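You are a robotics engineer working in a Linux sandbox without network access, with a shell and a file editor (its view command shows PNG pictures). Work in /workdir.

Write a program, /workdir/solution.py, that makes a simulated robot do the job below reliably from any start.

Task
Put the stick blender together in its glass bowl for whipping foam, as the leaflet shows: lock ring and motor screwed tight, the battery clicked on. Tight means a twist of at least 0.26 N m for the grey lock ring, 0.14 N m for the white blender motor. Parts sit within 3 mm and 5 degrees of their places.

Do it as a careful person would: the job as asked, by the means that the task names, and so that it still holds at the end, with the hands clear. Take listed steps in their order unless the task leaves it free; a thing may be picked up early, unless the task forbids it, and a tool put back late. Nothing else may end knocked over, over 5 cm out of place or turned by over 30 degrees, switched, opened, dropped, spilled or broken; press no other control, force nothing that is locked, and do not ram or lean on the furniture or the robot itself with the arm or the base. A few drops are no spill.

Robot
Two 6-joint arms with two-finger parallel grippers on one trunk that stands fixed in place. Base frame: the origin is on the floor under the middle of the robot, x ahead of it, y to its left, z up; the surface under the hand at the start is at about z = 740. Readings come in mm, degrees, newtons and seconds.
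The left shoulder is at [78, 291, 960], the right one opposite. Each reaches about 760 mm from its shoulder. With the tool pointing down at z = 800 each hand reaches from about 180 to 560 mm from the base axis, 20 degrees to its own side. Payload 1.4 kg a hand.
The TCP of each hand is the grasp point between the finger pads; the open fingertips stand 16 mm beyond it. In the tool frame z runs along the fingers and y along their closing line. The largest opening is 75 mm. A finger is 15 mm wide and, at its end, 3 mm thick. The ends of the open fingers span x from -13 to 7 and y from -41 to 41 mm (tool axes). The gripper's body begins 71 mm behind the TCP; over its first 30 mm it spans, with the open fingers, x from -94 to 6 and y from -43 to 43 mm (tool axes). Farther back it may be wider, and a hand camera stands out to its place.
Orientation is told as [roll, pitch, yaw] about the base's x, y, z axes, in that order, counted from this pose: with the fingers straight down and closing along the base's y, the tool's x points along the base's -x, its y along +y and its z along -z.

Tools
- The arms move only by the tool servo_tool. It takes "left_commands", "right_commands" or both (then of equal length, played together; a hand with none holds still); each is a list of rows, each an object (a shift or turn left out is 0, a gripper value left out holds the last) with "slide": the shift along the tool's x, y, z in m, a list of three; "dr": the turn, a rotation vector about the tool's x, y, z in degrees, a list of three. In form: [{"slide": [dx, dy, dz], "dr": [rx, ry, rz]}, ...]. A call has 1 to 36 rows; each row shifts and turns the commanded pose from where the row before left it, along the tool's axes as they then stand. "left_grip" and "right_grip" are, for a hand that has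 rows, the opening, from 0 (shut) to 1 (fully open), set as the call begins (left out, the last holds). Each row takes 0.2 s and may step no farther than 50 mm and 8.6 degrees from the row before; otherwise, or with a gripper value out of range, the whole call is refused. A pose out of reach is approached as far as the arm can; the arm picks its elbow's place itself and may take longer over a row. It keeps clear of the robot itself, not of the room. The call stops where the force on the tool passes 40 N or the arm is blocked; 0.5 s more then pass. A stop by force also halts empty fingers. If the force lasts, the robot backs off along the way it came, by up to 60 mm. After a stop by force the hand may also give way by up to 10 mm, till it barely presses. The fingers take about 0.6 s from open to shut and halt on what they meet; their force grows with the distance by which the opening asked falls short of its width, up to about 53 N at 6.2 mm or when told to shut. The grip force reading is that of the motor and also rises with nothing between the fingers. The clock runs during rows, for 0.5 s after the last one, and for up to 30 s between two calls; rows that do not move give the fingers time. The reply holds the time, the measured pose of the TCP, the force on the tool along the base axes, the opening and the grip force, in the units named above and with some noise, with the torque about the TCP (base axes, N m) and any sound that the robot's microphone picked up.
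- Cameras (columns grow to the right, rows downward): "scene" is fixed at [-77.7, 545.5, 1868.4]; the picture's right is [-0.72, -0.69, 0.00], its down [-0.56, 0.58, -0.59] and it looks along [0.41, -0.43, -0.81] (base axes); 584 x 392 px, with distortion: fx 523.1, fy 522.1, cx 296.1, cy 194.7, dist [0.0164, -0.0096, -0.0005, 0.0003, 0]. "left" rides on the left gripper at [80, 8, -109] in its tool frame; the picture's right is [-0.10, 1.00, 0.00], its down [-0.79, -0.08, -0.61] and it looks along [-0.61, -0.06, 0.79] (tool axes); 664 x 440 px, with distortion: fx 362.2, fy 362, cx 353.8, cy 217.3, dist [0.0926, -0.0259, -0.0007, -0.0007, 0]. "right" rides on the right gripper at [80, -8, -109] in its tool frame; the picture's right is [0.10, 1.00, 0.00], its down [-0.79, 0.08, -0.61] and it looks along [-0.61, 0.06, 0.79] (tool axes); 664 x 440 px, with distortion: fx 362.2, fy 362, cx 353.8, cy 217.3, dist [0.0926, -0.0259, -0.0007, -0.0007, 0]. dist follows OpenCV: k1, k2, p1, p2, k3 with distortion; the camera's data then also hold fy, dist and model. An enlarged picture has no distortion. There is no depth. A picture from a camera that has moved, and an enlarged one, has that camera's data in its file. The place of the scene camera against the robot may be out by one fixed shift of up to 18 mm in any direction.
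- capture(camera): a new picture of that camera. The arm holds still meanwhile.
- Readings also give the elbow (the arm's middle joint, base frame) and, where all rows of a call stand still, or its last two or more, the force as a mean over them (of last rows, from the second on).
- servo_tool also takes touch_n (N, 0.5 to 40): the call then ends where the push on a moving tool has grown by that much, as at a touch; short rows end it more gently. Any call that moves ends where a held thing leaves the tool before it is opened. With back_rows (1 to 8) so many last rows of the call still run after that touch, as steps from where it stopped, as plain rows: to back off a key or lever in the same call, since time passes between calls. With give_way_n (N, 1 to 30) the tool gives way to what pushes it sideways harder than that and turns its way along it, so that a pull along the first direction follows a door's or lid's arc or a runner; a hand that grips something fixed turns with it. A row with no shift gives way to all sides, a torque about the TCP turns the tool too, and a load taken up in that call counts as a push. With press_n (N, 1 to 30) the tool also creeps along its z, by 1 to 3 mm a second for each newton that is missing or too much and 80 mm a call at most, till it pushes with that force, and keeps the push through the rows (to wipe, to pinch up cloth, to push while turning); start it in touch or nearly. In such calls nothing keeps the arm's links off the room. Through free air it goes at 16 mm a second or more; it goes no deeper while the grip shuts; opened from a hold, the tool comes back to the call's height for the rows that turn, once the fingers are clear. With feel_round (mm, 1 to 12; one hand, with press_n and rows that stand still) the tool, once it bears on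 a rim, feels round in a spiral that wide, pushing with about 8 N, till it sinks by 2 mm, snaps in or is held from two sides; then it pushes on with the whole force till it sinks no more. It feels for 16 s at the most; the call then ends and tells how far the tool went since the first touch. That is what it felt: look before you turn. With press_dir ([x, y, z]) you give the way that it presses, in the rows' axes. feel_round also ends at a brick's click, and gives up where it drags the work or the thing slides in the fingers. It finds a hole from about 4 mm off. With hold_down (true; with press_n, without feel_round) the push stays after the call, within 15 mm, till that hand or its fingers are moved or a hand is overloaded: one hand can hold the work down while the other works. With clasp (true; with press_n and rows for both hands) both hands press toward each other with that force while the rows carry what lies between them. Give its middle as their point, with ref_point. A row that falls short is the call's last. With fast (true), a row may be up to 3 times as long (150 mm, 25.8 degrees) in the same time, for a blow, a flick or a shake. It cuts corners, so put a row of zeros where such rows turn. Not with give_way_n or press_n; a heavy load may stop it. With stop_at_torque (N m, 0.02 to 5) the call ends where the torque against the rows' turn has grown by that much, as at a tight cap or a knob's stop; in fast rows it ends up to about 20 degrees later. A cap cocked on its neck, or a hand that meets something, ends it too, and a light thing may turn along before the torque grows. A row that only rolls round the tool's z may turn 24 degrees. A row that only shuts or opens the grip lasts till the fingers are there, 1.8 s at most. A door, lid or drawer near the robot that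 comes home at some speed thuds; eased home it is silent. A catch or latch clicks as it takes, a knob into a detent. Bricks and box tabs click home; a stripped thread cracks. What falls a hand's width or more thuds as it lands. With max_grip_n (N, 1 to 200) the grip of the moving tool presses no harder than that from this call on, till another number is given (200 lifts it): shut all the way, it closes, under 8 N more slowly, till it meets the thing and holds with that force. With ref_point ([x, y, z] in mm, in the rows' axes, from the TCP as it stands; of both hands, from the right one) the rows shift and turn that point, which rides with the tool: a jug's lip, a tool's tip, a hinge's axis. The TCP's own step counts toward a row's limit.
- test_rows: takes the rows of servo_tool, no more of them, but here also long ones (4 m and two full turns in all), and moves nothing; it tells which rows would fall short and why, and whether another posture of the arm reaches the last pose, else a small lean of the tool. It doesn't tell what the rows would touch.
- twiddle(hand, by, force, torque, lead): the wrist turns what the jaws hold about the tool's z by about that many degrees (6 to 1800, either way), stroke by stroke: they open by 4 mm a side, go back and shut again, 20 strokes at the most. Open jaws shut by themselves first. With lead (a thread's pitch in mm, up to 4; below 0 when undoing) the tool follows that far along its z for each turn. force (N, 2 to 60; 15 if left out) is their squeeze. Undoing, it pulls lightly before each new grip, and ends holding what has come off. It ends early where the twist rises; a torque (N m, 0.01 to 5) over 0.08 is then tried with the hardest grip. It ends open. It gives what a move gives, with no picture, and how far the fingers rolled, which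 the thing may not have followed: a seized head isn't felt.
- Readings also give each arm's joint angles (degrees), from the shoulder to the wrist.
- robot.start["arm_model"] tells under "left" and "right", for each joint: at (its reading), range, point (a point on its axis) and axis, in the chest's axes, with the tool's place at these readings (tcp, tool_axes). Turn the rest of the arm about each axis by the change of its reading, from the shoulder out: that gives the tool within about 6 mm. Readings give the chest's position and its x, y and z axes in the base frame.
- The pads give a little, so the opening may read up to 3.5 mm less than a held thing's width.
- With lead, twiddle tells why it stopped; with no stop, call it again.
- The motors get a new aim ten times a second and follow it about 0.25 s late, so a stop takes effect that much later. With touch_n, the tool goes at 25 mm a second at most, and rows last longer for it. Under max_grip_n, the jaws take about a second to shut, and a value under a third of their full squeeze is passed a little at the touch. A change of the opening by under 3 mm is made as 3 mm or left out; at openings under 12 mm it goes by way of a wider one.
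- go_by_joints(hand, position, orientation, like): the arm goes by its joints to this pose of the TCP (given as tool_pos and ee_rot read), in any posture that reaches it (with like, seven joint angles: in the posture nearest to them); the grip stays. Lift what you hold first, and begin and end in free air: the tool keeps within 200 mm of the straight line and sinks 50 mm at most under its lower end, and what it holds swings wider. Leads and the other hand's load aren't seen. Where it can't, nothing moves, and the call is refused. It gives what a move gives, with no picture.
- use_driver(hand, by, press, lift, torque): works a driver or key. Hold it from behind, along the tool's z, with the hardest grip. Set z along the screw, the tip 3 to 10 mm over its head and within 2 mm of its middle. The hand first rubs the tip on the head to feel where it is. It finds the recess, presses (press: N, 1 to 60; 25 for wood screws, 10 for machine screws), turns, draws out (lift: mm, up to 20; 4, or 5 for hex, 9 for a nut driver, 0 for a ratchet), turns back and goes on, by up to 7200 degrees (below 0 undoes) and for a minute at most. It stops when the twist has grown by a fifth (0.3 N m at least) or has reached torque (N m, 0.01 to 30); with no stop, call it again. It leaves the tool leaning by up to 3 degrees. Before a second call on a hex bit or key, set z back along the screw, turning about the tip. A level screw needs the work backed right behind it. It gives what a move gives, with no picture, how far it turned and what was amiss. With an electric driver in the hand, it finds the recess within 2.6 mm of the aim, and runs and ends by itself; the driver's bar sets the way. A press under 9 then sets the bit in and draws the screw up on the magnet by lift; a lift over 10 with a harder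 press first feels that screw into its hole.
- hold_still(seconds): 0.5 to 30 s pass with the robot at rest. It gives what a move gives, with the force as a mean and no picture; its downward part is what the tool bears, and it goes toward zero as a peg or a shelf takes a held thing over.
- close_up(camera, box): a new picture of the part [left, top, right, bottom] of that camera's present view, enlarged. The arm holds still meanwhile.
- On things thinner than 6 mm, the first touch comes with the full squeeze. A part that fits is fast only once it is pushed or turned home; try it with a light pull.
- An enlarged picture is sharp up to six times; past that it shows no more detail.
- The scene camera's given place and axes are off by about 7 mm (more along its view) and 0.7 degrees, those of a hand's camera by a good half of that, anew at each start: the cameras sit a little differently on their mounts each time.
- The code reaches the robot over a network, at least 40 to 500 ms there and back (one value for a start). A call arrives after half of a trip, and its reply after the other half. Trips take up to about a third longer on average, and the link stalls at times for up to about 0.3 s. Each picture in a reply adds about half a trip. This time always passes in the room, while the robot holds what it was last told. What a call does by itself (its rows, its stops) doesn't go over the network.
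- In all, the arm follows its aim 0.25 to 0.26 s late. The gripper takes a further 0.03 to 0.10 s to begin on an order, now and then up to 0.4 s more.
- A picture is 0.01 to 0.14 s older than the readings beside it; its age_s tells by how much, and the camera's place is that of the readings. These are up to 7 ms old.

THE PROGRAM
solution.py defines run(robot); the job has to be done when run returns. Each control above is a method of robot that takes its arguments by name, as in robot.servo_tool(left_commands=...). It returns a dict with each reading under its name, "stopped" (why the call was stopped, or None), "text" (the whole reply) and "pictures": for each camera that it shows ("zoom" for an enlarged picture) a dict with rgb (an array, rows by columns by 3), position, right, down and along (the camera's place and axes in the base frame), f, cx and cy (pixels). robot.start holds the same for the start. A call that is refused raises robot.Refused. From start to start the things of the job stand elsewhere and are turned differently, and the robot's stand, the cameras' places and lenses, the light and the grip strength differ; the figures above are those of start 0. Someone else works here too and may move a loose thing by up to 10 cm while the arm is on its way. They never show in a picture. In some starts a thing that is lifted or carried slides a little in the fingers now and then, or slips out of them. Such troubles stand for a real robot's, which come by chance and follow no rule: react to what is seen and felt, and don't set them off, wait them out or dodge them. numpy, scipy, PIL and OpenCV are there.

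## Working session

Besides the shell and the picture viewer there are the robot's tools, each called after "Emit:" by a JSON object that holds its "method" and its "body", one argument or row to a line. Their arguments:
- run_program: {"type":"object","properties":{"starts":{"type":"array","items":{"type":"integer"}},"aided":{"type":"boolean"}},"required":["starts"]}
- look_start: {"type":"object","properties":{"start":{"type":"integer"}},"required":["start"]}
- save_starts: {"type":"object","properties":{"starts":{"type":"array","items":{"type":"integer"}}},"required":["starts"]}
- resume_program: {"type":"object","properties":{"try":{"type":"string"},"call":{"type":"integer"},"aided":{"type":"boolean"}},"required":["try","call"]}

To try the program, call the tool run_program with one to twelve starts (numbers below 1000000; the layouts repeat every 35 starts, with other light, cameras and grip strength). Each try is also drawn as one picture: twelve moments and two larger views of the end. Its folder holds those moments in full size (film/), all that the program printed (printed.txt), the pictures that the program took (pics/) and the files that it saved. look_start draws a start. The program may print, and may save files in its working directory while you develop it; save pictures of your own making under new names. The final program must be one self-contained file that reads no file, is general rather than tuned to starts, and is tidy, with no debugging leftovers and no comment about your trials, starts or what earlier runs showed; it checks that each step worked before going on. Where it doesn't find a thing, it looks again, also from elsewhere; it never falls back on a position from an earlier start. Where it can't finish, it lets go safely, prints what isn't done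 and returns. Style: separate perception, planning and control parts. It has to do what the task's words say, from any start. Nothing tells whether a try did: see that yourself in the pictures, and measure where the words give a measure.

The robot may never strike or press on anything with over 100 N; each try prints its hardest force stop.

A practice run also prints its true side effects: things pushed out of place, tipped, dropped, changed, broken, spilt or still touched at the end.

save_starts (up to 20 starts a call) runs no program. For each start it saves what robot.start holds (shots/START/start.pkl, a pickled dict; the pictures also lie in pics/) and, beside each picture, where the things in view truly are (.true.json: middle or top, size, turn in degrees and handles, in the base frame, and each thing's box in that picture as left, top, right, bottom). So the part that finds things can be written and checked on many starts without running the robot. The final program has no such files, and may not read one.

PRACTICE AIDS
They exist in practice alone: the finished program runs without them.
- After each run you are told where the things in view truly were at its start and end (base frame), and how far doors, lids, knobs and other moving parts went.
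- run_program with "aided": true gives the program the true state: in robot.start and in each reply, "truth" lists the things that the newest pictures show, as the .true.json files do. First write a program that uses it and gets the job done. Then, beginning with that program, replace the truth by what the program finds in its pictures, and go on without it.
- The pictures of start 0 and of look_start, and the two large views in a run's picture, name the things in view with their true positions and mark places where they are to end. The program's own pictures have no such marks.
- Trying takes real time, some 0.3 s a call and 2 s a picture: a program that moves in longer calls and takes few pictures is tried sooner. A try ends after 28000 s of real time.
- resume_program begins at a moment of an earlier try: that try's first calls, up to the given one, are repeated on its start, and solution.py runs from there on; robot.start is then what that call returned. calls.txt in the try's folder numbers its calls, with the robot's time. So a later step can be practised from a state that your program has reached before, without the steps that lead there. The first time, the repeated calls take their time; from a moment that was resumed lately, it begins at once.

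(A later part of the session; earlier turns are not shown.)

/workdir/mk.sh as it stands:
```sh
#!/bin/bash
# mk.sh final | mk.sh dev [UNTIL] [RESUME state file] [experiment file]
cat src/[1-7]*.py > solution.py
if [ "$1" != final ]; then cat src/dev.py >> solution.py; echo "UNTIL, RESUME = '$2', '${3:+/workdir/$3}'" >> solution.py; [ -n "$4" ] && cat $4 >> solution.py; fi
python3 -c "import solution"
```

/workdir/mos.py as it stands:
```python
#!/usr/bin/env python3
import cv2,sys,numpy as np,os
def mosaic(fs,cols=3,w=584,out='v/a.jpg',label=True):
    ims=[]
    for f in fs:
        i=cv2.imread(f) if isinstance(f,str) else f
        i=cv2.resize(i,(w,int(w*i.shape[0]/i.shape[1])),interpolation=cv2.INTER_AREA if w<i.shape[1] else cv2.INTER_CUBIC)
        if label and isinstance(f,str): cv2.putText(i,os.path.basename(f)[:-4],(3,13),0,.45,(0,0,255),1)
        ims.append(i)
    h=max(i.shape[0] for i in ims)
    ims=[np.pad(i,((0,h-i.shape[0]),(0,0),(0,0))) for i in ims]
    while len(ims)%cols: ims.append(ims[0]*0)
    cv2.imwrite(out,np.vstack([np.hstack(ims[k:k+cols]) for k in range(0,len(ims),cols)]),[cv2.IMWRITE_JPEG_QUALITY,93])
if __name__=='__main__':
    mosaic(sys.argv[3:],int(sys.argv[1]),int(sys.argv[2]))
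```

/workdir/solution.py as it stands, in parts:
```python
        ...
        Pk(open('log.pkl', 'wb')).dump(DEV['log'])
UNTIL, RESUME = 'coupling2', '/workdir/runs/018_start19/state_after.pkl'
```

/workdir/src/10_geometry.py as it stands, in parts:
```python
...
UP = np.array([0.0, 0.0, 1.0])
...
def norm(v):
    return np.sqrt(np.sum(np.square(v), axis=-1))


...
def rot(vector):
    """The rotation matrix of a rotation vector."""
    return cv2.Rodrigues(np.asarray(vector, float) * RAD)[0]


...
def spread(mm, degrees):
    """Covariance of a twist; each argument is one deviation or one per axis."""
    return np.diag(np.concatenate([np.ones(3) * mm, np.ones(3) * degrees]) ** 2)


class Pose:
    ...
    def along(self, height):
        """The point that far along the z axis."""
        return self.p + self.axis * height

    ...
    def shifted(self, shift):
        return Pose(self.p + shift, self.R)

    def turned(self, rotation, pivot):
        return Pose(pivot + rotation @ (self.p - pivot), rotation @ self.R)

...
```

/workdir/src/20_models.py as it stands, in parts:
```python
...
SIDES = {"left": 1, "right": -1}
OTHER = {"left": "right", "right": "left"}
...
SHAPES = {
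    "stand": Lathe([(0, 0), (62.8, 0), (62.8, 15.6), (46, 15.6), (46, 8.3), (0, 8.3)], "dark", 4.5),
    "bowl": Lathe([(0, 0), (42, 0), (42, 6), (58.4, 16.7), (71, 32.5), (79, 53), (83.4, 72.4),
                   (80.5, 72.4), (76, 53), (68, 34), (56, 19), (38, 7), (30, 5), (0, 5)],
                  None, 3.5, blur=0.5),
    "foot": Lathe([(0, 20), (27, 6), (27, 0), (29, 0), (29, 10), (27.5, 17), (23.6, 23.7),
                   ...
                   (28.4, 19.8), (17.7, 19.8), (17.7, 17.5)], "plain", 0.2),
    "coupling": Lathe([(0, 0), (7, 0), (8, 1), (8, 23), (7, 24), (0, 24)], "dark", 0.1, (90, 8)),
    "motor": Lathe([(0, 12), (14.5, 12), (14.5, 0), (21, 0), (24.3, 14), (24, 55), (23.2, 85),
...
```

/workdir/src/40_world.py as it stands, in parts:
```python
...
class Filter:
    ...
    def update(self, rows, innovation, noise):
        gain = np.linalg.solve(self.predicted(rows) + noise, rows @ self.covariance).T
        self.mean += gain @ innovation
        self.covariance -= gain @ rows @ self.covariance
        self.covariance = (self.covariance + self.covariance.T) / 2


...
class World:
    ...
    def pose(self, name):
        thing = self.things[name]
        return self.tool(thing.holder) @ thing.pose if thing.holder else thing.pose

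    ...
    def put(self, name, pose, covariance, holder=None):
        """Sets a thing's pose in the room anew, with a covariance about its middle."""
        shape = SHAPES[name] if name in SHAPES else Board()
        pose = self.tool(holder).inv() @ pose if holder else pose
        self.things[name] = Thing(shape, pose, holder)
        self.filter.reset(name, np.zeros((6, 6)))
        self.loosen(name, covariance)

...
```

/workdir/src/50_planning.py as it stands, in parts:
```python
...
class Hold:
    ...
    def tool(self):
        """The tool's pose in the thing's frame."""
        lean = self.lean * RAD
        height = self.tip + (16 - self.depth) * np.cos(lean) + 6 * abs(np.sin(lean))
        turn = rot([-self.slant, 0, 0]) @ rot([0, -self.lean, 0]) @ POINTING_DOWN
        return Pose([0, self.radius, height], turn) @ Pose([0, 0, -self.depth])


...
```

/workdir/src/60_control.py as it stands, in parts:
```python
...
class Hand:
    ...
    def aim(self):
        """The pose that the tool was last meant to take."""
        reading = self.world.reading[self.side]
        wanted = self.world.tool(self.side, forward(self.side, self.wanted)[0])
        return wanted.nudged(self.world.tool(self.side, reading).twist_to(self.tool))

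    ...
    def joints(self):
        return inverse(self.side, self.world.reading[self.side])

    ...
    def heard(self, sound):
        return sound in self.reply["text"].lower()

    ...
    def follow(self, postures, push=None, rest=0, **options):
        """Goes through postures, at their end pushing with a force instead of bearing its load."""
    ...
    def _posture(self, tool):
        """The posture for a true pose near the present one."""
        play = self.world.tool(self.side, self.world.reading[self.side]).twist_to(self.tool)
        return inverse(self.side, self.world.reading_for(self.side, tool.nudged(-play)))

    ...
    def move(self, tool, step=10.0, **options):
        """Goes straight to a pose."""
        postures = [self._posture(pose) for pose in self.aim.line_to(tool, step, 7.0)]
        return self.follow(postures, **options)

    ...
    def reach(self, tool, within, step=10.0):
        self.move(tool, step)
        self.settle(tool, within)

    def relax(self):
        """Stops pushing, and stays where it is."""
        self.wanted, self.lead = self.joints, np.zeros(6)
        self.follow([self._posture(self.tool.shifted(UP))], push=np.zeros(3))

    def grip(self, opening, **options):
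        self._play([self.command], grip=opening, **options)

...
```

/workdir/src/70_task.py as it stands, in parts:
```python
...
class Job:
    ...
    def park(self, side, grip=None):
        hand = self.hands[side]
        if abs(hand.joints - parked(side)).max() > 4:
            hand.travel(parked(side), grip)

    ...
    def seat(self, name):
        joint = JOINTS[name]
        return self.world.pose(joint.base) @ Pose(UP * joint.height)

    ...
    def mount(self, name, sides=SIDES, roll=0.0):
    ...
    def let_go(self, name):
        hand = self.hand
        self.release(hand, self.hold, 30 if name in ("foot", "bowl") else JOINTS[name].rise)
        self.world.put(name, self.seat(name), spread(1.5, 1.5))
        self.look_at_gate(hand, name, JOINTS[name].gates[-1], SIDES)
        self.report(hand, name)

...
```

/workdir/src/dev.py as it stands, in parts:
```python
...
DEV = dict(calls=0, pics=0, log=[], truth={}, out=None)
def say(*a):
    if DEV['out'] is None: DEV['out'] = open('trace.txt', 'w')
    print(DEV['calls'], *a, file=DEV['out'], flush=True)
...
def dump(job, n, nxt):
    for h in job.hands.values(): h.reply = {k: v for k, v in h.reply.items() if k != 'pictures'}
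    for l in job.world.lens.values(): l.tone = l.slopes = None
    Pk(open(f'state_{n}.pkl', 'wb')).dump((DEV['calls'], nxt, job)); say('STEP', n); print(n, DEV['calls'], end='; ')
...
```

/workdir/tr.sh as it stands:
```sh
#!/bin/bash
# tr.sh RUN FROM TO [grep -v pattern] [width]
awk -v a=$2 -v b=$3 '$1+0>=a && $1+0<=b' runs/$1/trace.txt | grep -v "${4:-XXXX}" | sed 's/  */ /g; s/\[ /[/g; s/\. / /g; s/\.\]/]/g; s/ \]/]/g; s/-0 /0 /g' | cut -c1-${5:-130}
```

```bash
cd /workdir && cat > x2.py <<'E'
NEXT='coupling2'
def experiment(job):
    hand=job.hand; w=job.world
    hand.relax(); hand.grip(75); hand.move(hand.tool.shifted(UP*70)); w.put('ring',job.seat('ring'),spread(1,1))
    dump(job,'coupling','coupling')
    job.mount('coupling')
E
./mk.sh dev ring2 runs/018_start19/state_after.pkl x2.py
```

```text
(no output)
```

Emit:
{"method": "resume_program", "body": {
  "try": "018_start19",
  "call": 342,
  "aided": true
}}

```text
start 19: the program ran to its end; ended at 618 s after 40 calls; force stops 0; side effects: whip coupling is still touched; picture: runs/020_start19/film.png
truly, at the start (base frame, mm): bowl stand middle [600.0, -46.0, 756.0], turned 160.0 degrees; small glass bowl middle [587.0, 134.0, 784.0], turned -91.0 degrees; white blender foot middle [450.0, 21.0, 814.0], turned -74.0 degrees; clear splash lid middle [569.0, -251.0, 762.0], turned -90.0 degrees; teal shaft bush middle [439.0, 123.0, 757.0], turned -161.0 degrees; black drive coupling middle [461.0, -47.0, 760.0], turned -162.0 degrees; grey lock ring middle [389.0, 226.0, 757.0], turned 135.0 degrees; white blender motor middle [263.0, -124.0, 764.0], turned -19.0 degrees; teal battery pack middle [369.0, -291.0, 767.0], turned 76.0 degrees; green parts board middle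 [523.0, -56.0, 744.0], turned -90.0 degrees; teal t-shirt middle [511.0, 493.0, 772.0], its own corners (two of the hem, then the upper outer ends) [[515.0, 414.0, 741.0], [507.0, 486.0, 741.0], [609.0, 543.0, 741.0], [434.0, 438.0, 741.0]], the middle of its top edge [533.0, 577.0, 745.0], 20% lying open
truly, at the end (base frame, mm): small glass bowl middle [290.0, -42.0, 785.0], turned -144.0 degrees; white blender foot middle [290.0, -42.0, 819.0], turned -131.0 degrees; clear splash lid middle [290.0, -41.0, 828.0], turned 165.0 degrees; teal shaft bush middle [290.0, -41.0, 837.0], turned 62.0 degrees; black drive coupling middle [290.0, -41.0, 885.0], turned -147.0 degrees; grey lock ring middle [290.0, -41.0, 840.0], turned 155.0 degrees; white blender motor middle [317.0, -436.0, 794.0], turned 123.0 degrees; teal battery pack middle [369.0, -291.0, 767.0], turned 76.0 degrees; green parts board middle [523.0, -56.0, 744.0], turned -90.0 degrees
ring2 342; coupling 345; after 382;
```

```bash
cd /workdir && ./tr.sh 020_start19 342 400 XXX 150; python3 mos.py 3 530 $(ls runs/020_start19/o/*.jpg | tail -9)
```

```text
342 STEP ring2
343 l experiment.relax 1 [293 -41 849] miss [2.1 1 1.1 -0.1 -0.3 0.5] F [0 0 1] Mz -0.06 w 57.8
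344 l experiment.grip 1 [293 -42 850] miss [1.6 0.2 2.1 -0.1 -0.4 1.1] F [-1 1 0] Mz -0.02 w 74.7
345 l experiment.move 8 [293 -44 917] miss [0.7 -2.3 -2.4 -0.2 -0.1 1.4] F [-1 1 -0] Mz -0.02 w 74.7
345 STEP coupling
345 plan coupling right (14, 11, 0, 16, 36, 0.0, 0.0) merit 26.7 [32 66 48 63 0 2] 1.6s
347 l park.travel 37 [230 414 1010] miss [-15.1 -3 -1.5 0.4 0.6 1.8] F [1 1 1] Mz 0.00 w 74.7
348 r pick.travel 36 [462 -47 828] miss [-3.3 0.6 0.6 0.2 -0.1 0.6] F [-4 -2 1] Mz 0.01 w 75.0
349 see r coupling ok 0.87/1.00 moved [-1.5 -0.7 -0.2] 2.7 err [4.7 -0.1 -0.6] tilt 0.5/0
349 plan coupling right (14, 11, 0, 16, 36, 0.0, 0.0) merit 14.7 [32 72 37 71 0 2] 0.0s
350 r pick.move 4 [463 -47 801] miss [-2.7 0 1.5 0.3 0 0.6] F [1 0 1] Mz -0.03 w 36.0
351 see r coupling ok 0.85/1.00 moved [-0.4 -0.2 0] 0.0 err [4.1 -0.3 -0.2] tilt 0.0/0
351 plan coupling right (14, 11, 0, 16, 36, 0.0, 0.0) merit 15.6 [32 72 38 70 0 2] 0.0s
352 r reach.move 1 [463 -47 796] miss [-1.9 0.3 2.4 0.3 0 0.6] F [-3 -2 1] Mz -0.02 w 36.0
353 r settle.peck 4 [467 -45 794] miss [2 1.9 0.2 0.6 -0.5 0.5] F [-4 -3 -0] Mz 0.00 w 36.0
354 r settle.peck 4 [463 -49 791] miss [-2.3 -1.5 -2.7 0 0.5 0.4] F [3 1 -0] Mz -0.01 w 36.0
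355 r settle.peck 4 [465 -47 794] miss [-0.3 -0.1 -0.1 0.2 0.1 0.4] F [3 1 -1] Mz -0.03 w 36.0
356 r reach.move 3 [466 -48 778] miss [0.6 -0.9 0.6 0.5 -0.2 0.3] F [1 0 -0] Mz 0.00 w 36.0
357 r pick.grip 1 [469 -46 778] miss [3.8 1.2 0 0.8 -0.7 0.4] F [-1 0 2] Mz -0.02 w 14.4
358 r pick.move 3 [464 -48 789] miss [-1.3 -0.9 -0.3 0.2 0.2 0.5] F [0 2 -1] Mz -0.01 w 14.4
359 r pick.move 5 [463 -48 824] miss [-1.8 -0.9 1.3 0.2 0.2 0.5] F [-3 -2 -1] Mz -0.02 w 14.4
360 see r coupling ok 0.88/0.62 moved [-0.7 -0.2 0.6] 0.3 err [2.3 -0.4 -0.8] tilt 0.4/1
361 r carry_over.travel 24 [292 -43 934] miss [-2.4 0 -1.9 0.2 -0.1 0.2] F [1 1 1] Mz 0.05 w 14.4
363 l watch.travel 41 [221 43 945] miss [-3.2 -0.5 -3.2 0.3 0.8 1.8] F [-1 0 1] Mz -0.02 w 74.7
364 see l coupling ok 0.75/0.58 moved [0 -0.7 0.8] 0.3 err [4.1 1.4 0.5] tilt 2.2/2
364 see l foot ok 0.71/0.47 moved [0 -0.2 -0.2] 0.5 err [3.5 3.3 0.8] tilt 1.7/0
365 see r coupling ok 0.82/0.61 moved [0 0 -0] 0.1 err [4 1.3 1.2] tilt 2.5/2
365 see r foot ok 0.79/0.50 moved [0.1 -0.3 0] 0.3 err [3.6 3 0.8] tilt 1.4/0
366 r pass_gate.move 5 [294 -41 917] miss [-0.4 -1.3 -1.6 0.1 -0.5 0.2] F [0 -1 1] Mz 0.02 w 14.4
367 see l coupling ok 0.72/0.58 moved [0.1 -0.1 0.4] 0.1 err [3.3 0.9 1.2] tilt 0.6/0
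367 see l foot ok 0.67/0.45 moved [0 0 -0.1] 0.1 err [3.6 3 0.7] tilt 1.3/0
368 see r coupling ok 0.72/0.61 moved [0 0 -0] 0.0 err [3.3 1 1.5] tilt 0.6/1
368 see r foot ok 0.81/0.45 moved [0 -0.1 0] 0.1 err [3.6 2.9 0.7] tilt 1.2/0
369 r settle.peck 4 [294 -39 917] miss [-0.5 0.2 -0.1 -0.5 -0.1 0.3] F [1 1 1] Mz -0.01 w 14.4
370 r pass_gate.peck 9 [292 -42 914] miss [-2.6 -2.6 4.2 -0.7 0.1 0.3] F [2 2 13] Mz 0.02 w 14.4
371 see l coupling ok 0.69/0.57 moved [0.2 0.1 0.4] 0.0 err [4 0.9 1] tilt 0.8/1
371 see l foot ok 0.70/0.43 moved [0 0 -0] 0.0 err [3.6 2.9 0.7] tilt 1.2/0
371 REPORT coupling off seat [-3.7 -0.3 14.1] [-1.2 1.5] true [-3 -2 78] [885.0, 909.0] [753.0, 885.0] 1
372 r pass_gate.move 2 [293 -42 918] miss [-1.4 -2.2 -0.3 -0.5 -0.1 -0.1] F [0 0 -1] Mz -0.04 w 14.4
373 see l coupling ok 0.66/0.58 moved [0 0.4 -1.3] 0.1 err [4.1 0.6 1.8] tilt 0.6/1
373 see l foot ok 0.70/0.44 moved [0 0 -0] 0.0 err [3.6 2.8 0.8] tilt 1.1/0
374 see r coupling ok 0.73/0.62 moved [0 -0.1 -0] 0.2 err [4.1 0.5 0.8] tilt 0.8/1
374 see r foot ok 0.86/0.41 moved [0 -0.1 0] 0.1 err [3.6 2.7 0.8] tilt 1.1/0
375 r settle.peck 4 [295 -40 920] miss [0.9 -0.2 2.4 -0.2 -0.4 0.3] F [0 2 -0] Mz -0.03 w 14.4
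376 r settle.peck 4 [295 -40 917] miss [0.6 -0.7 0 -0.3 -0.2 0.4] F [0 1 0] Mz -0.01 w 14.4
377 r settle.peck 4 [295 -39 918] miss [0.1 0.5 0.8 -0.5 -0.2 0.6] F [-1 -1 1] Mz -0.04 w 14.4
378 r settle.peck 4 [295 -40 917] miss [0.5 0.1 -0.5 -0.3 -0.2 0.5] F [0 2 1] Mz 0.01 w 14.4
379 r pass_gate.peck 9 [294 -38 909] miss [-0.6 1.8 -1 -0.6 -0.2 0.8] F [0 -1 1] Mz -0.04 w 14.4
380 see l coupling ok 0.67/0.27 moved [-0.1 -0.5 0.9] 0.0 err [2.8 1.4 1.4] tilt 0.6/1
380 see l foot ok 0.72/0.40 moved [0 0 -0] 0.0 err [3.6 2.8 0.7] tilt 1.1/0
380 REPORT coupling off seat [0.1 0.9 9.4] [-1.2 1.1] true [0 1 73] [880.0, 904.0] [753.0, 885.0] 1
381 r mount.move 6 [295 -39 903] miss [0.3 0.7 -1.7 -0.6 0.1 0.5] F [-2 -2 3] Mz 0.00 w 14.4
382 see l coupling ok 0.64/0.21 moved [0.1 0 0.3] 0.1 err [3.8 1.1 1.4] tilt 0.6/1
382 see l foot ok 0.73/0.40 moved [0 0 -0] 0.0 err [3.6 2.7 0.7] tilt 1.0/0
382 REPORT coupling off seat [0.4 -0.1 2.5] [-1 1.3] true [0 1 66] [873.0, 897.0] [753.0, 885.0] 1
382 STEP after
```

View /workdir/v/a.jpg

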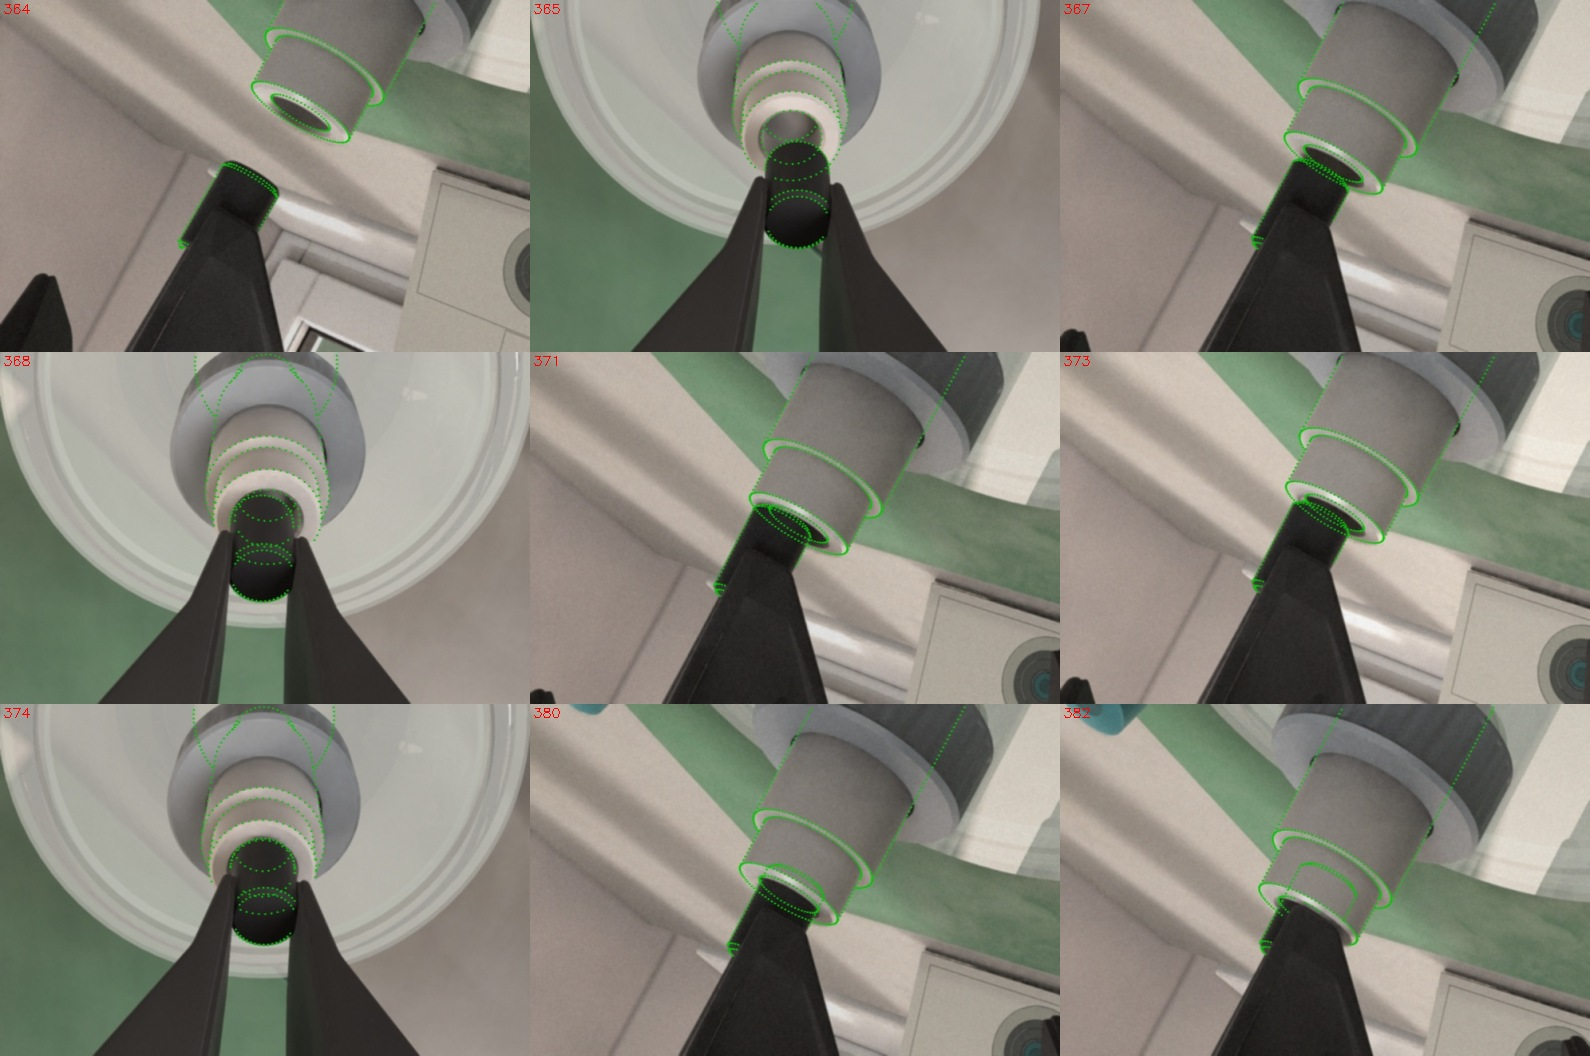

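```bash
cd /workdir && cat >> src/dev.py <<'E'
def tell(job, m=''):
    T = {}
    for c in ('scene', 'left', 'right'):
        job.hands['left'].robot.capture(camera=c); T.update(DEV['truth'])
        if all(n in T for n in m.split() if n in SHAPES): break
    say('TRUE', m, ' '.join('%s %s y%d t%d;' % (n[:3], np.array(t['centre']).astype(int) - [*job.site[:2].astype(int), 0], t['yaw'], t['tilt']) for n, t in T.items() if norm(np.array(t['centre'][:2]) - job.site[:2]) < 60))
E
cat > x2.py <<'E'
NEXT='motor2'
def experiment(job):
    hand=job.hand; w=job.world
    job.let_go('coupling'); tell(job,'coupling')
    hand.grip(0); t=hand.tool; top=job.seat('coupling').along(24)
    hand.reach(t.shifted(top+UP*6-t.along(16)),1.5)
    hand.move(hand.aim.shifted(-UP*8),2.0,push=-8*UP,rest=2); tell(job,'coupling'); hand.relax(); hand.move(hand.tool.shifted(UP*40)); tell(job,'coupling')
    dump(job,'motor','motor')
    job.mount('motor',roll=-80)
E
./mk.sh dev coupling2 runs/020_start19/state_after.pkl x2.py
```

```text
(no output)
```

Emit:
{"method": "resume_program", "body": {
  "try": "020_start19",
  "call": 382,
  "aided": true
}}

```text
start 19: the program ran to its end; ended at 714 s after 69 calls; force stops 0; side effects: whip motor is still touched; picture: runs/021_start19/film.png
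truly, at the start (base frame, mm): bowl stand middle [600.0, -46.0, 756.0], turned 160.0 degrees; small glass bowl middle [587.0, 134.0, 784.0], turned -91.0 degrees; white blender foot middle [450.0, 21.0, 814.0], turned -74.0 degrees; clear splash lid middle [569.0, -251.0, 762.0], turned -90.0 degrees; teal shaft bush middle [439.0, 123.0, 757.0], turned -161.0 degrees; black drive coupling middle [461.0, -47.0, 760.0], turned -162.0 degrees; grey lock ring middle [389.0, 226.0, 757.0], turned 135.0 degrees; white blender motor middle [263.0, -124.0, 764.0], turned -19.0 degrees; teal battery pack middle [369.0, -291.0, 767.0], turned 76.0 degrees; green parts board middle [523.0, -56.0, 744.0], turned -90.0 degrees; teal t-shirt middle [511.0, 493.0, 772.0], its own corners (two of the hem, then the upper outer ends) [[515.0, 414.0, 741.0], [507.0, 486.0, 741.0], [609.0, 543.0, 741.0], [434.0, 438.0, 741.0]], the middle of its top edge [533.0, 577.0, 745.0], 20% lying open
truly, at the end (base frame, mm): small glass bowl middle [290.0, -42.0, 785.0], turned -144.0 degrees; white blender foot middle [289.0, -42.0, 819.0], turned -131.0 degrees; clear splash lid middle [289.0, -42.0, 828.0], turned 165.0 degrees; teal shaft bush middle [289.0, -42.0, 837.0], turned 62.0 degrees; black drive coupling middle [289.0, -42.0, 885.0], turned -147.0 degrees; grey lock ring middle [289.0, -42.0, 840.0], turned 155.0 degrees; white blender motor middle [289.0, -42.0, 930.0], turned 46.0 degrees; teal battery pack middle [369.0, -291.0, 767.0], turned 76.0 degrees; green parts board middle [523.0, -56.0, 744.0], turned -90.0 degrees
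coupling2 382; motor 395; after 451;
```

```bash
cd /workdir && ./tr.sh 021_start19 382 460 'settle' 150; python3 mos.py 3 530 $(ls runs/021_start19/o/*.jpg | sed -n '3p;4p;5p;6p;7p;$p')
```

```text
382 STEP coupling2
383 r release.relax 1 [294 -38 905] miss [-0.5 1 0.5 -0.1 0 0.2] F [-2 -2 -2] Mz -0.01 w 14.4
384 r release.grip 1 [294 -38 905] miss [-1.3 0.7 0.7 -0.4 0.2 0.3] F [0 0 -0] Mz -0.01 w 28.5
385 r release.move 4 [293 -38 937] miss [-0.6 0.6 -0.9 0 -0.1 0.2] F [0 1 -1] Mz -0.01 w 28.5
386 see l coupling ok 0.74/0.62 moved [0.8 -0.5 1.9] 0.1 err [4.2 1 0.8] tilt 1.0/0
386 see l foot ok 0.69/0.44 moved [0 0 -0] 0.0 err [3.5 3 0.3] tilt 1.0/0
387 see r coupling ok 0.81/0.81 moved [-0.6 0.5 0.2] 0.1 err [3.6 1.5 1] tilt 0.9/0
387 see r foot ok 0.80/0.51 moved [0.1 -0.2 -0] 0.1 err [3.7 2.8 0.3] tilt 1.0/0
387 REPORT coupling off seat [0 0.3 2.7] [0 0.1] true [0 0 66] [873.0, 897.0] [753.0, 885.0] 0
388 TRUE coupling bow [-5 -2 785] y-144 t0; foo [-5 -2 819] y-131 t0; lid [-5 -1 828] y165 t0; bus [-5 -1 837] y62 t0; cou [-5 -2 885] y-147 t0; rin [
389 r experiment.grip 1 [292 -38 939] miss [-1.5 0.5 1.7 -0.2 -0.1 0.4] F [-1 -1 -1] Mz -0.02 w 0.0
390 r reach.move 3 [293 -41 918] miss [-0.8 -0.5 0.5 -0.4 -0.2 0.6] F [-1 0 0] Mz -0.03 w 0.0
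391 r experiment.move 7 [294 -41 911] miss [0.3 -0.9 1.2 -0.7 -0.1 0.6] F [0 1 27] Mz -0.04 w 0.0
392 TRUE coupling bow [-5 -2 785] y-144 t0; foo [-5 -2 819] y-131 t0; lid [-5 -1 828] y165 t0; bus [-5 -1 837] y62 t0; cou [-5 -2 885] y-147 t0; rin [
393 r experiment.relax 1 [294 -40 914] miss [0 1.5 2.3 0.4 -0.3 0.2] F [-2 -2 4] Mz -0.02 w 0.0
394 r experiment.move 5 [294 -37 954] miss [0.2 2.4 0.3 -0.1 0.1 0.3] F [-1 0 -1] Mz -0.01 w 0.0
395 TRUE coupling bow [-5 -2 785] y-144 t0; foo [-5 -2 819] y-131 t0; lid [-5 -1 828] y165 t0; bus [-5 -1 837] y62 t0; cou [-5 -2 885] y-147 t0; rin [
395 STEP motor
395 plan motor right (72, 4, 0, 47, 70, 0.0, 0.0) merit 28.4 [-37 14 125 41 1 92] 0.2s
397 l park.travel 47 [232 418 1009] miss [-13.6 -0.9 -3.1 0.1 0.8 1.7] F [0 0 0] Mz 0.02 w 74.7
398 r pick.travel 33 [322 -440 881] miss [2 -2.3 0.7 0.1 -0.6 0.5] F [2 -2 0] Mz 0.03 w 75.0
399 see r motor ok 0.78/1.00 moved [0.2 -0.5 -0.1] 0.4 err [3.2 -1.9 1.7] tilt 0.8/0
399 plan motor right (72, 4, 0, 47, 70, 0.0, 0.0) merit 16.8 [-37 14 125 40 0 92] 0.0s
400 r pick.move 4 [322 -441 851] miss [2.6 -2.6 0.9 0 -0.1 0.4] F [0 0 1] Mz 0.02 w 70.1
401 see r motor ok 0.75/1.00 moved [0 0.2 -0] 0.0 err [2.8 -2 -0.1] tilt 0.1/0
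401 plan motor right (72, 4, 0, 47, 70, 0.0, 0.0) merit 17.0 [-37 14 125 40 0 92] 0.0s
402 r reach.move 1 [321 -440 845] miss [0.8 -2 0.5 0.2 0.1 0.3] F [-1 0 0] Mz -0.01 w 70.1
404 r reach.move 3 [320 -437 828] miss [-0.3 1 0.4 0.2 0 0.4] F [0 0 -0] Mz -0.02 w 70.1
405 r pick.grip 1 [321 -437 828] miss [0.6 0.9 0 0 -0.1 0.4] F [-1 0 4] Mz 0.00 w 46.7
406 r pick.move 3 [322 -437 840] miss [2 0.6 -0.3 -0.1 -0.1 0.4] F [1 -1 -4] Mz 0.02 w 46.7
407 r pick.move 5 [321 -438 872] miss [1.6 0.3 -0.8 -0.2 -0.2 0.2] F [0 1 -4] Mz 0.02 w 46.7
408 see r motor ok 0.75/0.90 moved [-0.4 -0.4 -0] 0.2 err [2.8 -1.9 0.8] tilt 0.3/0
410 r carry_over.travel 49 [292 -43 1003] miss [-2.3 0.2 -1.9 0.2 0.3 0.3] F [1 2 -2] Mz -0.02 w 46.7
411 l watch.travel 30 [306 43 917] miss [-3.6 0.2 -3.3 0.4 0.7 1.9] F [0 0 1] Mz 0.03 w 74.7
412 see l motor ok 0.64/0.55 moved [-1.1 -0.3 -0.2] 0.1 err [4.5 -0.9 1.4] tilt 1.0/1
412 see l foot ok 0.69/0.33 moved [0 -0.4 0] 0.2 err [3.7 2.4 0.4] tilt 0.8/0
413 see r motor ok 0.67/0.34 moved [-0.1 0.1 -0.1] 0.1 err [3 0 0.7] tilt 1.2/1
413 see r foot ok 0.75/0.33 moved [0 -0.1 0] 0.1 err [3.7 2.3 0.4] tilt 0.8/0
414 r pass_gate.move 4 [294 -42 991] miss [-1.7 0 0.6 0.3 -0.3 0.6] F [0 -1 -2] Mz -0.01 w 46.7
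415 see l motor ok 0.85/0.57 moved [0.3 -0.2 0.3] 0.2 err [3.5 1.1 -0.2] tilt 0.3/0
415 see l foot ok 0.62/0.39 moved [0 0 -0] 0.0 err [3.7 2.3 0.4] tilt 0.7/0
416 see r motor ok 0.65/0.37 moved [0 0 -0.1] 0.1 err [2.7 1.1 1] tilt 0.3/0
416 see r foot ok 0.83/0.16 moved [0 0 0] 0.0 err [3.7 2.3 0.3] tilt 0.7/0
417 r pass_gate.peck 9 [295 -42 983] miss [0 -0.5 0.9 0.2 -0.4 0.4] F [1 1 -2] Mz -0.03 w 46.7
418 see l motor ok 0.73/0.41 moved [-0.2 0.1 -0] 0.2 err [3.5 1 0.7] tilt 0.3/0
418 see l foot ok 0.66/0.39 moved [0 0 -0] 0.0 err [3.7 2.3 0.3] tilt 0.7/0
418 REPORT motor off seat [0 -0.3 21.9] [-0.4 0.3] true [0 0 128] [893.0, 1001.0] [753.0, 885.0] 0
419 r pass_gate.move 1 [294 -42 979] miss [-1.4 -1.1 0.5 0.1 -0.3 0.4] F [2 2 -2] Mz 0.00 w 46.7
420 see l motor ok 0.71/0.42 moved [0.5 -0.4 -0.2] 0.2 err [3.8 1 1.1] tilt 0.2/0
420 see l foot ok 0.63/0.42 moved [0 0 -0] 0.0 err [3.7 2.3 0.3] tilt 0.7/0
421 see r motor ok 0.69/0.37 moved [0 0 -0] 0.1 err [2.8 1.1 1.1] tilt 0.3/0
421 see r foot ok 0.60/0.18 moved [1.6 -0.8 -0.8] 2.4 err [5.3 1.5 -0.4] tilt 2.4/0
428 r pass_gate.peck 9 [300 -44 975] miss [0.2 -1.3 5.5 0 -0.7 0.7] F [0 1 9] Mz -0.03 w 46.6
429 see l motor ok 0.70/0.47 moved [-0.1 0 0.1] 0.4 err [3.4 1 0.4] tilt 0.4/1
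429 see l foot ok 0.65/0.34 moved [-1.6 -0.6 0.5] 2.6 err [3.6 0.9 0] tilt 0.5/0
429 REPORT motor off seat [3.1 -4.7 13.9] [-0.2 0.1] true [5 -2 120] [884.0, 993.0] [753.0, 885.0] 1
430 r pass_gate.move 3 [294 -41 978] miss [-0.6 1 -0.9 0 -0.4 1] F [1 0 -5] Mz 0.03 w 46.6
431 see l motor ok 0.68/0.43 moved [1.2 -0.2 -1.3] 1.4 err [4 1.2 0.3] tilt 1.0/1
431 see l foot ok 0.67/0.35 moved [0 0.4 0] 0.2 err [3.5 1.3 0.1] tilt 0.6/0
432 see r motor ok 0.68/0.42 moved [-0.2 -0.2 0] 0.3 err [3.9 1 0.3] tilt 0.7/1
432 see r foot ok 0.57/0.18 moved [1.5 0.4 -0.5] 3.0 err [5.1 1.7 -0.5] tilt 3.0/0
437 r pass_gate.peck 9 [299 -44 975] miss [0.8 -2.3 4.3 0.1 -0.7 0.5] F [-1 2 12] Mz -0.02 w 46.6
438 see l motor ok 0.70/0.46 moved [-1.4 0.7 1.4] 0.3 err [4.1 1.1 0.5] tilt 0.7/0
438 see l foot ok 0.66/0.34 moved [-1 0.1 0.6] 2.8 err [4 1.8 0.1] tilt 0.5/0
438 REPORT motor off seat [2 -4.6 14] [-0.7 -0.3] true [4 -2 120] [885.0, 993.0] [753.0, 885.0] 0
439 r pass_gate.move 2 [296 -43 979] miss [1.7 -1.9 -0.9 -0.1 -0.5 0.4] F [-1 -2 -5] Mz -0.04 w 46.6
440 see l motor ok 0.67/0.47 moved [1 -0.6 -0.7] 0.1 err [4.2 1.6 1] tilt 0.5/0
440 see l foot ok 0.67/0.42 moved [0.1 0.1 0.1] 0.1 err [4.1 1.9 0.2] tilt 0.5/0
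441 see r motor ok 0.71/0.45 moved [0 0 0] 0.0 err [4.2 1.6 1] tilt 0.5/0
441 see r foot FAIL 0.64/0.03 moved [0 0 0] 0.0 err [4.1 1.9 0.2] tilt 0.5/0
448 r pass_gate.peck 9 [294 -41 972] miss [0 -0.1 0.3 0.1 -0.6 0.9] F [1 2 -1] Mz 0.00 w 46.6
449 see l motor ok 0.66/0.44 moved [-0.2 -0.6 -0.5] 0.2 err [4.2 0.7 0.4] tilt 0.5/0
449 see l foot ok 0.57/0.27 moved [-0.1 -0.2 -0.1] 0.1 err [4 1.7 0.1] tilt 0.6/0
449 REPORT motor off seat [0.4 -0.7 8.8] [-0.4 0.1] true [0 0 115] [880.0, 988.0] [753.0, 885.0] 0
450 r mount.move 3 [293 -41 967] miss [-1.4 -0.2 -2.6 -0.1 -0.1 0.4] F [0 0 -0] Mz -0.01 w 46.6
451 see l motor ok 0.71/0.45 moved [0.1 -0.2 0.6] 0.1 err [3.7 0.6 0.6] tilt 0.1/0
451 see l foot ok 0.59/0.26 moved [-1.1 -0.4 0.1] 0.1 err [3.9 1.3 0.2] tilt 0.7/0
451 REPORT motor off seat [0 -0.2 4.9] [-0.3 0.5] true [0 0 111] [876.0, 985.0] [753.0, 885.0] 0
451 STEP after
```

View /workdir/v/a.jpg

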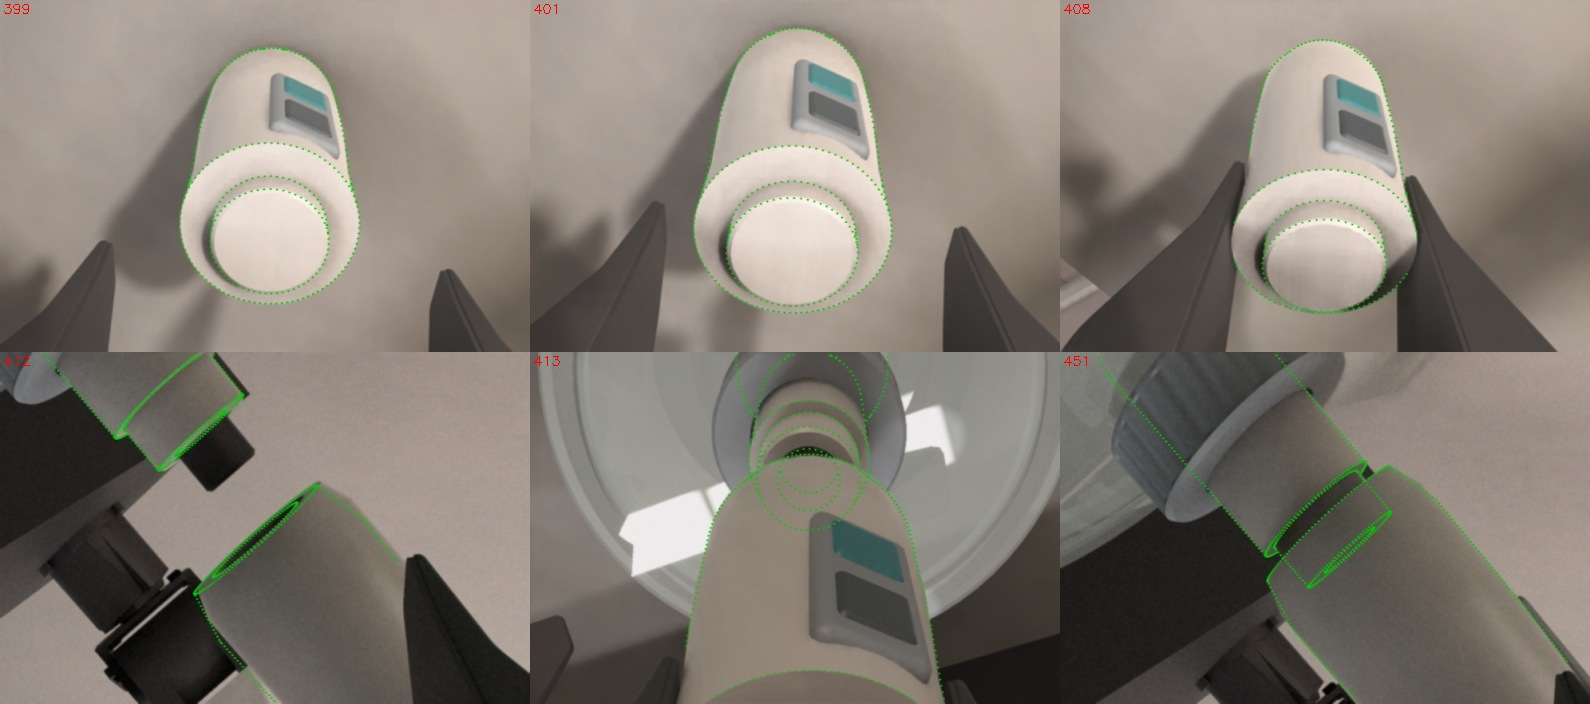

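```bash
cd /workdir
cat > x2.py <<'E'
NEXT='battery'
def stroke(job,hand,axis,by,push,step=6,**k):
    t=hand.aim; n=int(abs(by)/step)+1
    return hand.follow([hand._posture(t.turned(rot(-UP*by*(i+1)/n),axis)) for i in range(n)],push=-push*UP,rest=2,**k)
def experiment(job):
    hand=job.hand; o=OTHER[hand.side]; w=job.world; ax=w.pose('motor').p
    job.park(o)
    hand.follow([hand.wanted]*2,push=-10*UP,rest=2); tell(job,'motor foot')
    w.put('motor',w.pose('motor'),spread(1,1))
    for k in range(7):
        for i in range(2):
            ok=stroke(job,hand,ax,75,10,5,stop_at_torque=.3); tell(job,'motor foot %d'%round(hand.joints[5]))
            if not ok: break
        if not ok: break
        hand.relax()
        hand.grip(65); stroke(job,hand,ax,-150,0,8); hand.grip(0); hand.follow([hand.wanted]*2,push=-10*UP,rest=2)
    for push in (10,18,24):
        hand.follow([hand.wanted]*2,push=-push*UP,rest=2)
        for i in range(4):
            stroke(job,hand,ax,3,push,1.6); tell(job,'motor foot %.1f'%hand.joints[5])
    hand.relax(); hand.grip(70); hand.move(hand.tool.shifted(UP*45)); tell(job,'motor foot')
    w.put('motor',job.seat('motor'),spread(1,1))
E
./mk.sh dev motor2 runs/021_start19/state_after.pkl x2.py
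```

```text
(no output)
```

Emit:
{"method": "resume_program", "body": {
  "try": "021_start19",
  "call": 451,
  "aided": true
}}

```text
start 19: the program ran to its end; ended at 804 s after 63 calls; force stops 5, the hardest at 57 N; side effects: none; picture: runs/022_start19/film.png
truly, at the start (base frame, mm): bowl stand middle [600.0, -46.0, 756.0], turned 160.0 degrees; small glass bowl middle [587.0, 134.0, 784.0], turned -91.0 degrees; white blender foot middle [450.0, 21.0, 814.0], turned -74.0 degrees; clear splash lid middle [569.0, -251.0, 762.0], turned -90.0 degrees; teal shaft bush middle [439.0, 123.0, 757.0], turned -161.0 degrees; black drive coupling middle [461.0, -47.0, 760.0], turned -162.0 degrees; grey lock ring middle [389.0, 226.0, 757.0], turned 135.0 degrees; white blender motor middle [263.0, -124.0, 764.0], turned -19.0 degrees; teal battery pack middle [369.0, -291.0, 767.0], turned 76.0 degrees; green parts board middle [523.0, -56.0, 744.0], turned -90.0 degrees; teal t-shirt middle [511.0, 493.0, 772.0], its own corners (two of the hem, then the upper outer ends) [[515.0, 414.0, 741.0], [507.0, 486.0, 741.0], [609.0, 543.0, 741.0], [434.0, 438.0, 741.0]], the middle of its top edge [533.0, 577.0, 745.0], 20% lying open
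truly, at the end (base frame, mm): small glass bowl middle [290.0, -41.0, 785.0], turned -145.0 degrees; white blender foot middle [290.0, -40.0, 819.0], turned 104.0 degrees; clear splash lid middle [290.0, -41.0, 828.0], turned 165.0 degrees; black drive coupling middle [290.0, -40.0, 885.0], turned 89.0 degrees; grey lock ring middle [290.0, -41.0, 840.0], turned 155.0 degrees; white blender motor middle [290.0, -40.0, 925.0], turned -76.0 degrees; teal battery pack middle [369.0, -291.0, 767.0], turned 76.0 degrees; green parts board middle [523.0, -56.0, 744.0], turned -90.0 degrees; teal t-shirt middle [511.0, 493.0, 772.0], its own corners (two of the hem, then the upper outer ends) [[515.0, 414.0, 741.0], [507.0, 486.0, 741.0], [609.0, 543.0, 741.0], [434.0, 438.0, 741.0]], the middle of its top edge [533.0, 577.0, 745.0], 20% lying open
motor2 451; after 514;
```

```bash
cd /workdir && ./tr.sh 022_start19 451 520 'relax' 260 | sed 's/experiment\.//; s/miss \[[^]]*\]//; s/\(bow\|lid\|bus\|rin\|cou\) [^;]*; *//g; s/TRUE motor foot//' | cut -c1-170
```

```text
451 STEP motor2
452 l park.travel 30 [233 417 1011]  F [0 0 -0] Mz 0.00 w 74.7
453 r run.experiment 4 [291 -41 966]  F [0 0 15] Mz 0.04 w 46.7
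454  foo [-6 -2 819] y-131 t0; mot [-6 -1 930] y48 t0;
455 r stroke 18 [292 -42 964]  F [0 0 17] Mz 0.06 w 46.7
456  -35 foo [-6 -2 819] y-131 t0; mot [-7 -2 929] y-25 t0;
457 r stroke 18 [292 -42 963]  F [3 2 14] Mz 0.02 w 46.7
458  31 foo [-6 -2 819] y-132 t0; mot [-7 -2 928] y-101 t0;
460 r grip 1 [289 -43 964]  F [1 0 1] Mz -0.01 w 64.6
461 r stroke 22 [294 -43 963]  F [1 2 1] Mz 0.00 w 64.6
462 r grip 1 [293 -42 963]  F [1 3 1] Mz -0.02 w 46.6
463 r run.experiment 4 [293 -43 961]  F [-1 1 19] Mz -0.10 w 46.6
464 r stroke 18 [292 -44 960]  F [0 1 19] Mz 0.03 w 46.6
465  -36 foo [-6 -2 819] y-132 t0; mot [-6 -3 927] y-175 t0;
466 r stroke 18 [291 -42 959]  F [3 1 17] Mz 0.03 w 46.6
467  31 foo [-6 -2 819] y-132 t0; mot [-7 -3 926] y109 t0;
469 r grip 1 [289 -43 959]  F [2 1 2] Mz 0.00 w 64.6
470 r stroke 22 [296 -42 958]  F [1 0 0] Mz -0.01 w 64.6
471 r grip 1 [295 -42 958]  F [0 0 -0] Mz -0.04 w 47.0
472 r run.experiment 4 [294 -43 956]  F [0 0 15] Mz -0.04 w 47.0
473 r stroke 18 [293 -44 955]  F [0 1 16] Mz 0.21 w 47.0
474  -37 foo [-6 -2 819] y-155 t0; mot [-6 -2 925] y35 t0;
475 r stroke 18 [291 -43 955]  F [1 1 15] Mz 0.18 w 47.0
476  29 foo [-7 -2 819] y135 t0; mot [-7 -2 925] y-40 t0;
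478 r grip 1 [290 -43 955]  F [-1 -1 1] Mz 0.00 w 65.0
479 r stroke 22 [295 -42 954]  F [1 2 0] Mz -0.05 w 65.0
480 r grip 1 [295 -42 954]  F [0 1 1] Mz -0.01 w 47.0
481 r run.experiment 4 [293 -42 952]  F [0 0 13] Mz -0.07 w 47.0
482 >> servo_tool stopped in row 4 (right hand): the torque grew by the amount asked; the commanded pose is now the measured one | stopped in row 4 (right hand): the torq
482 r stroke 18 [295 -41 954]  F [0 0 5] Mz -0.04 w 47.0
483  -96 foo [-6 -1 819] y122 t0; mot [-6 0 925] y-53 t0;
484 r run.experiment 4 [294 -42 949]  F [-2 -1 23] Mz 0.08 w 47.0
485 r stroke 4 [294 -41 949]  F [-2 -2 23] Mz 0.26 w 47.0
486  -94.4 foo [-6 0 819] y121 t0; mot [-5 0 925] y-54 t0;
487 r stroke 4 [295 -41 949]  F [-2 -2 23] Mz 0.21 w 47.0
488  -91.3 foo [-6 0 819] y120 t0; mot [-5 0 925] y-57 t0;
489 r stroke 4 [295 -41 949]  F [-2 -2 23] Mz 0.25 w 47.0
490  -88.1 foo [-6 0 819] y119 t0; mot [-5 0 925] y-60 t0;
491 r stroke 4 [295 -41 949]  F [-2 -2 23] Mz 0.31 w 47.0
492  -85.4 foo [-6 0 819] y118 t0; mot [-5 0 925] y-63 t0;
493 r run.experiment 4 [294 -42 946]  F [-1 0 33] Mz 0.23 w 47.0
494 r stroke 4 [295 -42 946]  F [-3 -2 30] Mz 0.31 w 47.0
495  -82.7 foo [-5 0 819] y115 t1; mot [-4 1 925] y-66 t1;
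496 r stroke 4 [295 -42 946]  F [-3 -1 32] Mz 0.34 w 47.0
497  -80.2 foo [-5 0 819] y112 t1; mot [-4 0 925] y-68 t1;
498 r stroke 4 [295 -42 945]  F [-3 -1 32] Mz 0.34 w 47.0
499  -77.6 foo [-5 1 819] y109 t0; mot [-4 0 925] y-71 t1;
500 r stroke 4 [294 -42 945]  F [-3 -1 32] Mz 0.40 w 47.0
501  -74.4 foo [-5 1 819] y106 t0; mot [-4 0 925] y-74 t0;
502 >> servo_tool stopped in row 4 (right hand): the force on the tool passed its limit at 43 N (the readings are from after the stop); the commanded pose is now the meas
502 r run.experiment 4 [296 -41 952]  F [-2 2 42] Mz 0.04 w 47.0
503 >> servo_tool stopped in row 3 (right hand): the force on the tool passed its limit at 57 N (the readings are from after the stop); the commanded pose is now the meas
503 r stroke 4 [297 -41 952]  F [-2 3 14] Mz 0.05 w 47.0
504  -73.9 foo [-4 0 819] y106 t1; mot [-3 0 925] y-75 t1;
505 >> servo_tool stopped in row 3 (right hand): the force on the tool passed its limit at 51 N (the readings are from after the stop); the commanded pose is now the meas
505 r stroke 4 [297 -41 952]  F [-1 2 16] Mz 0.10 w 47.0
506  -73.6 foo [-4 0 819] y105 t1; mot [-3 0 925] y-75 t1;
507 >> servo_tool stopped in row 3 (right hand): the force on the tool passed its limit at 54 N (the readings are from after the stop); the commanded pose is now the meas
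507 r stroke 4 [298 -41 952]  F [-2 2 12] Mz 0.09 w 47.0
508  -73.3 foo [-4 0 819] y105 t1; mot [-2 0 925] y-75 t1;
509 >> servo_tool stopped in row 3 (right hand): the force on the tool passed its limit at 52 N (the readings are from after the stop); the commanded pose is now the meas
509 r stroke 4 [298 -41 952]  F [-2 3 15] Mz 0.05 w 47.2
510  -72.4 foo [-4 0 819] y104 t1; mot [-2 -1 926] y-76 t1;
511 >> servo_tool None | stops so far: 5, the hardest at 57 N
512 >> servo_tool None | stops so far: 5, the hardest at 57 N
512 r grip 1 [297 -44 944]  F [-1 0 4] Mz -0.01 w 70.2
513 >> servo_tool None | stops so far: 5, the hardest at 57 N
513 r move 4 [302 -39 977]  F [-1 -3 -2] Mz 0.00 w 70.2
514  foo [-5 0 819] y104 t0; mot [-5 0 925] y-76 t0;
514 STEP after
```

```bash
cd /workdir
cat > x2.py <<'E'
NEXT='end'
def experiment(job):
    job.mount('battery'); dump(job,'battery2','battery2')
    hand=job.hand; w=job.world
    for push in (3,6,9,12,15,18):
        ok=hand.follow([hand.wanted]*2,push=-push*UP,rest=2); tell(job,'battery motor')
        if hand.heard('click') or not ok: break
    job.let_go('battery'); tell(job,'battery motor')
    for s in SIDES: job.park(s)
E
./mk.sh dev battery runs/022_start19/state_after.pkl x2.py
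```

```text
(no output)
```

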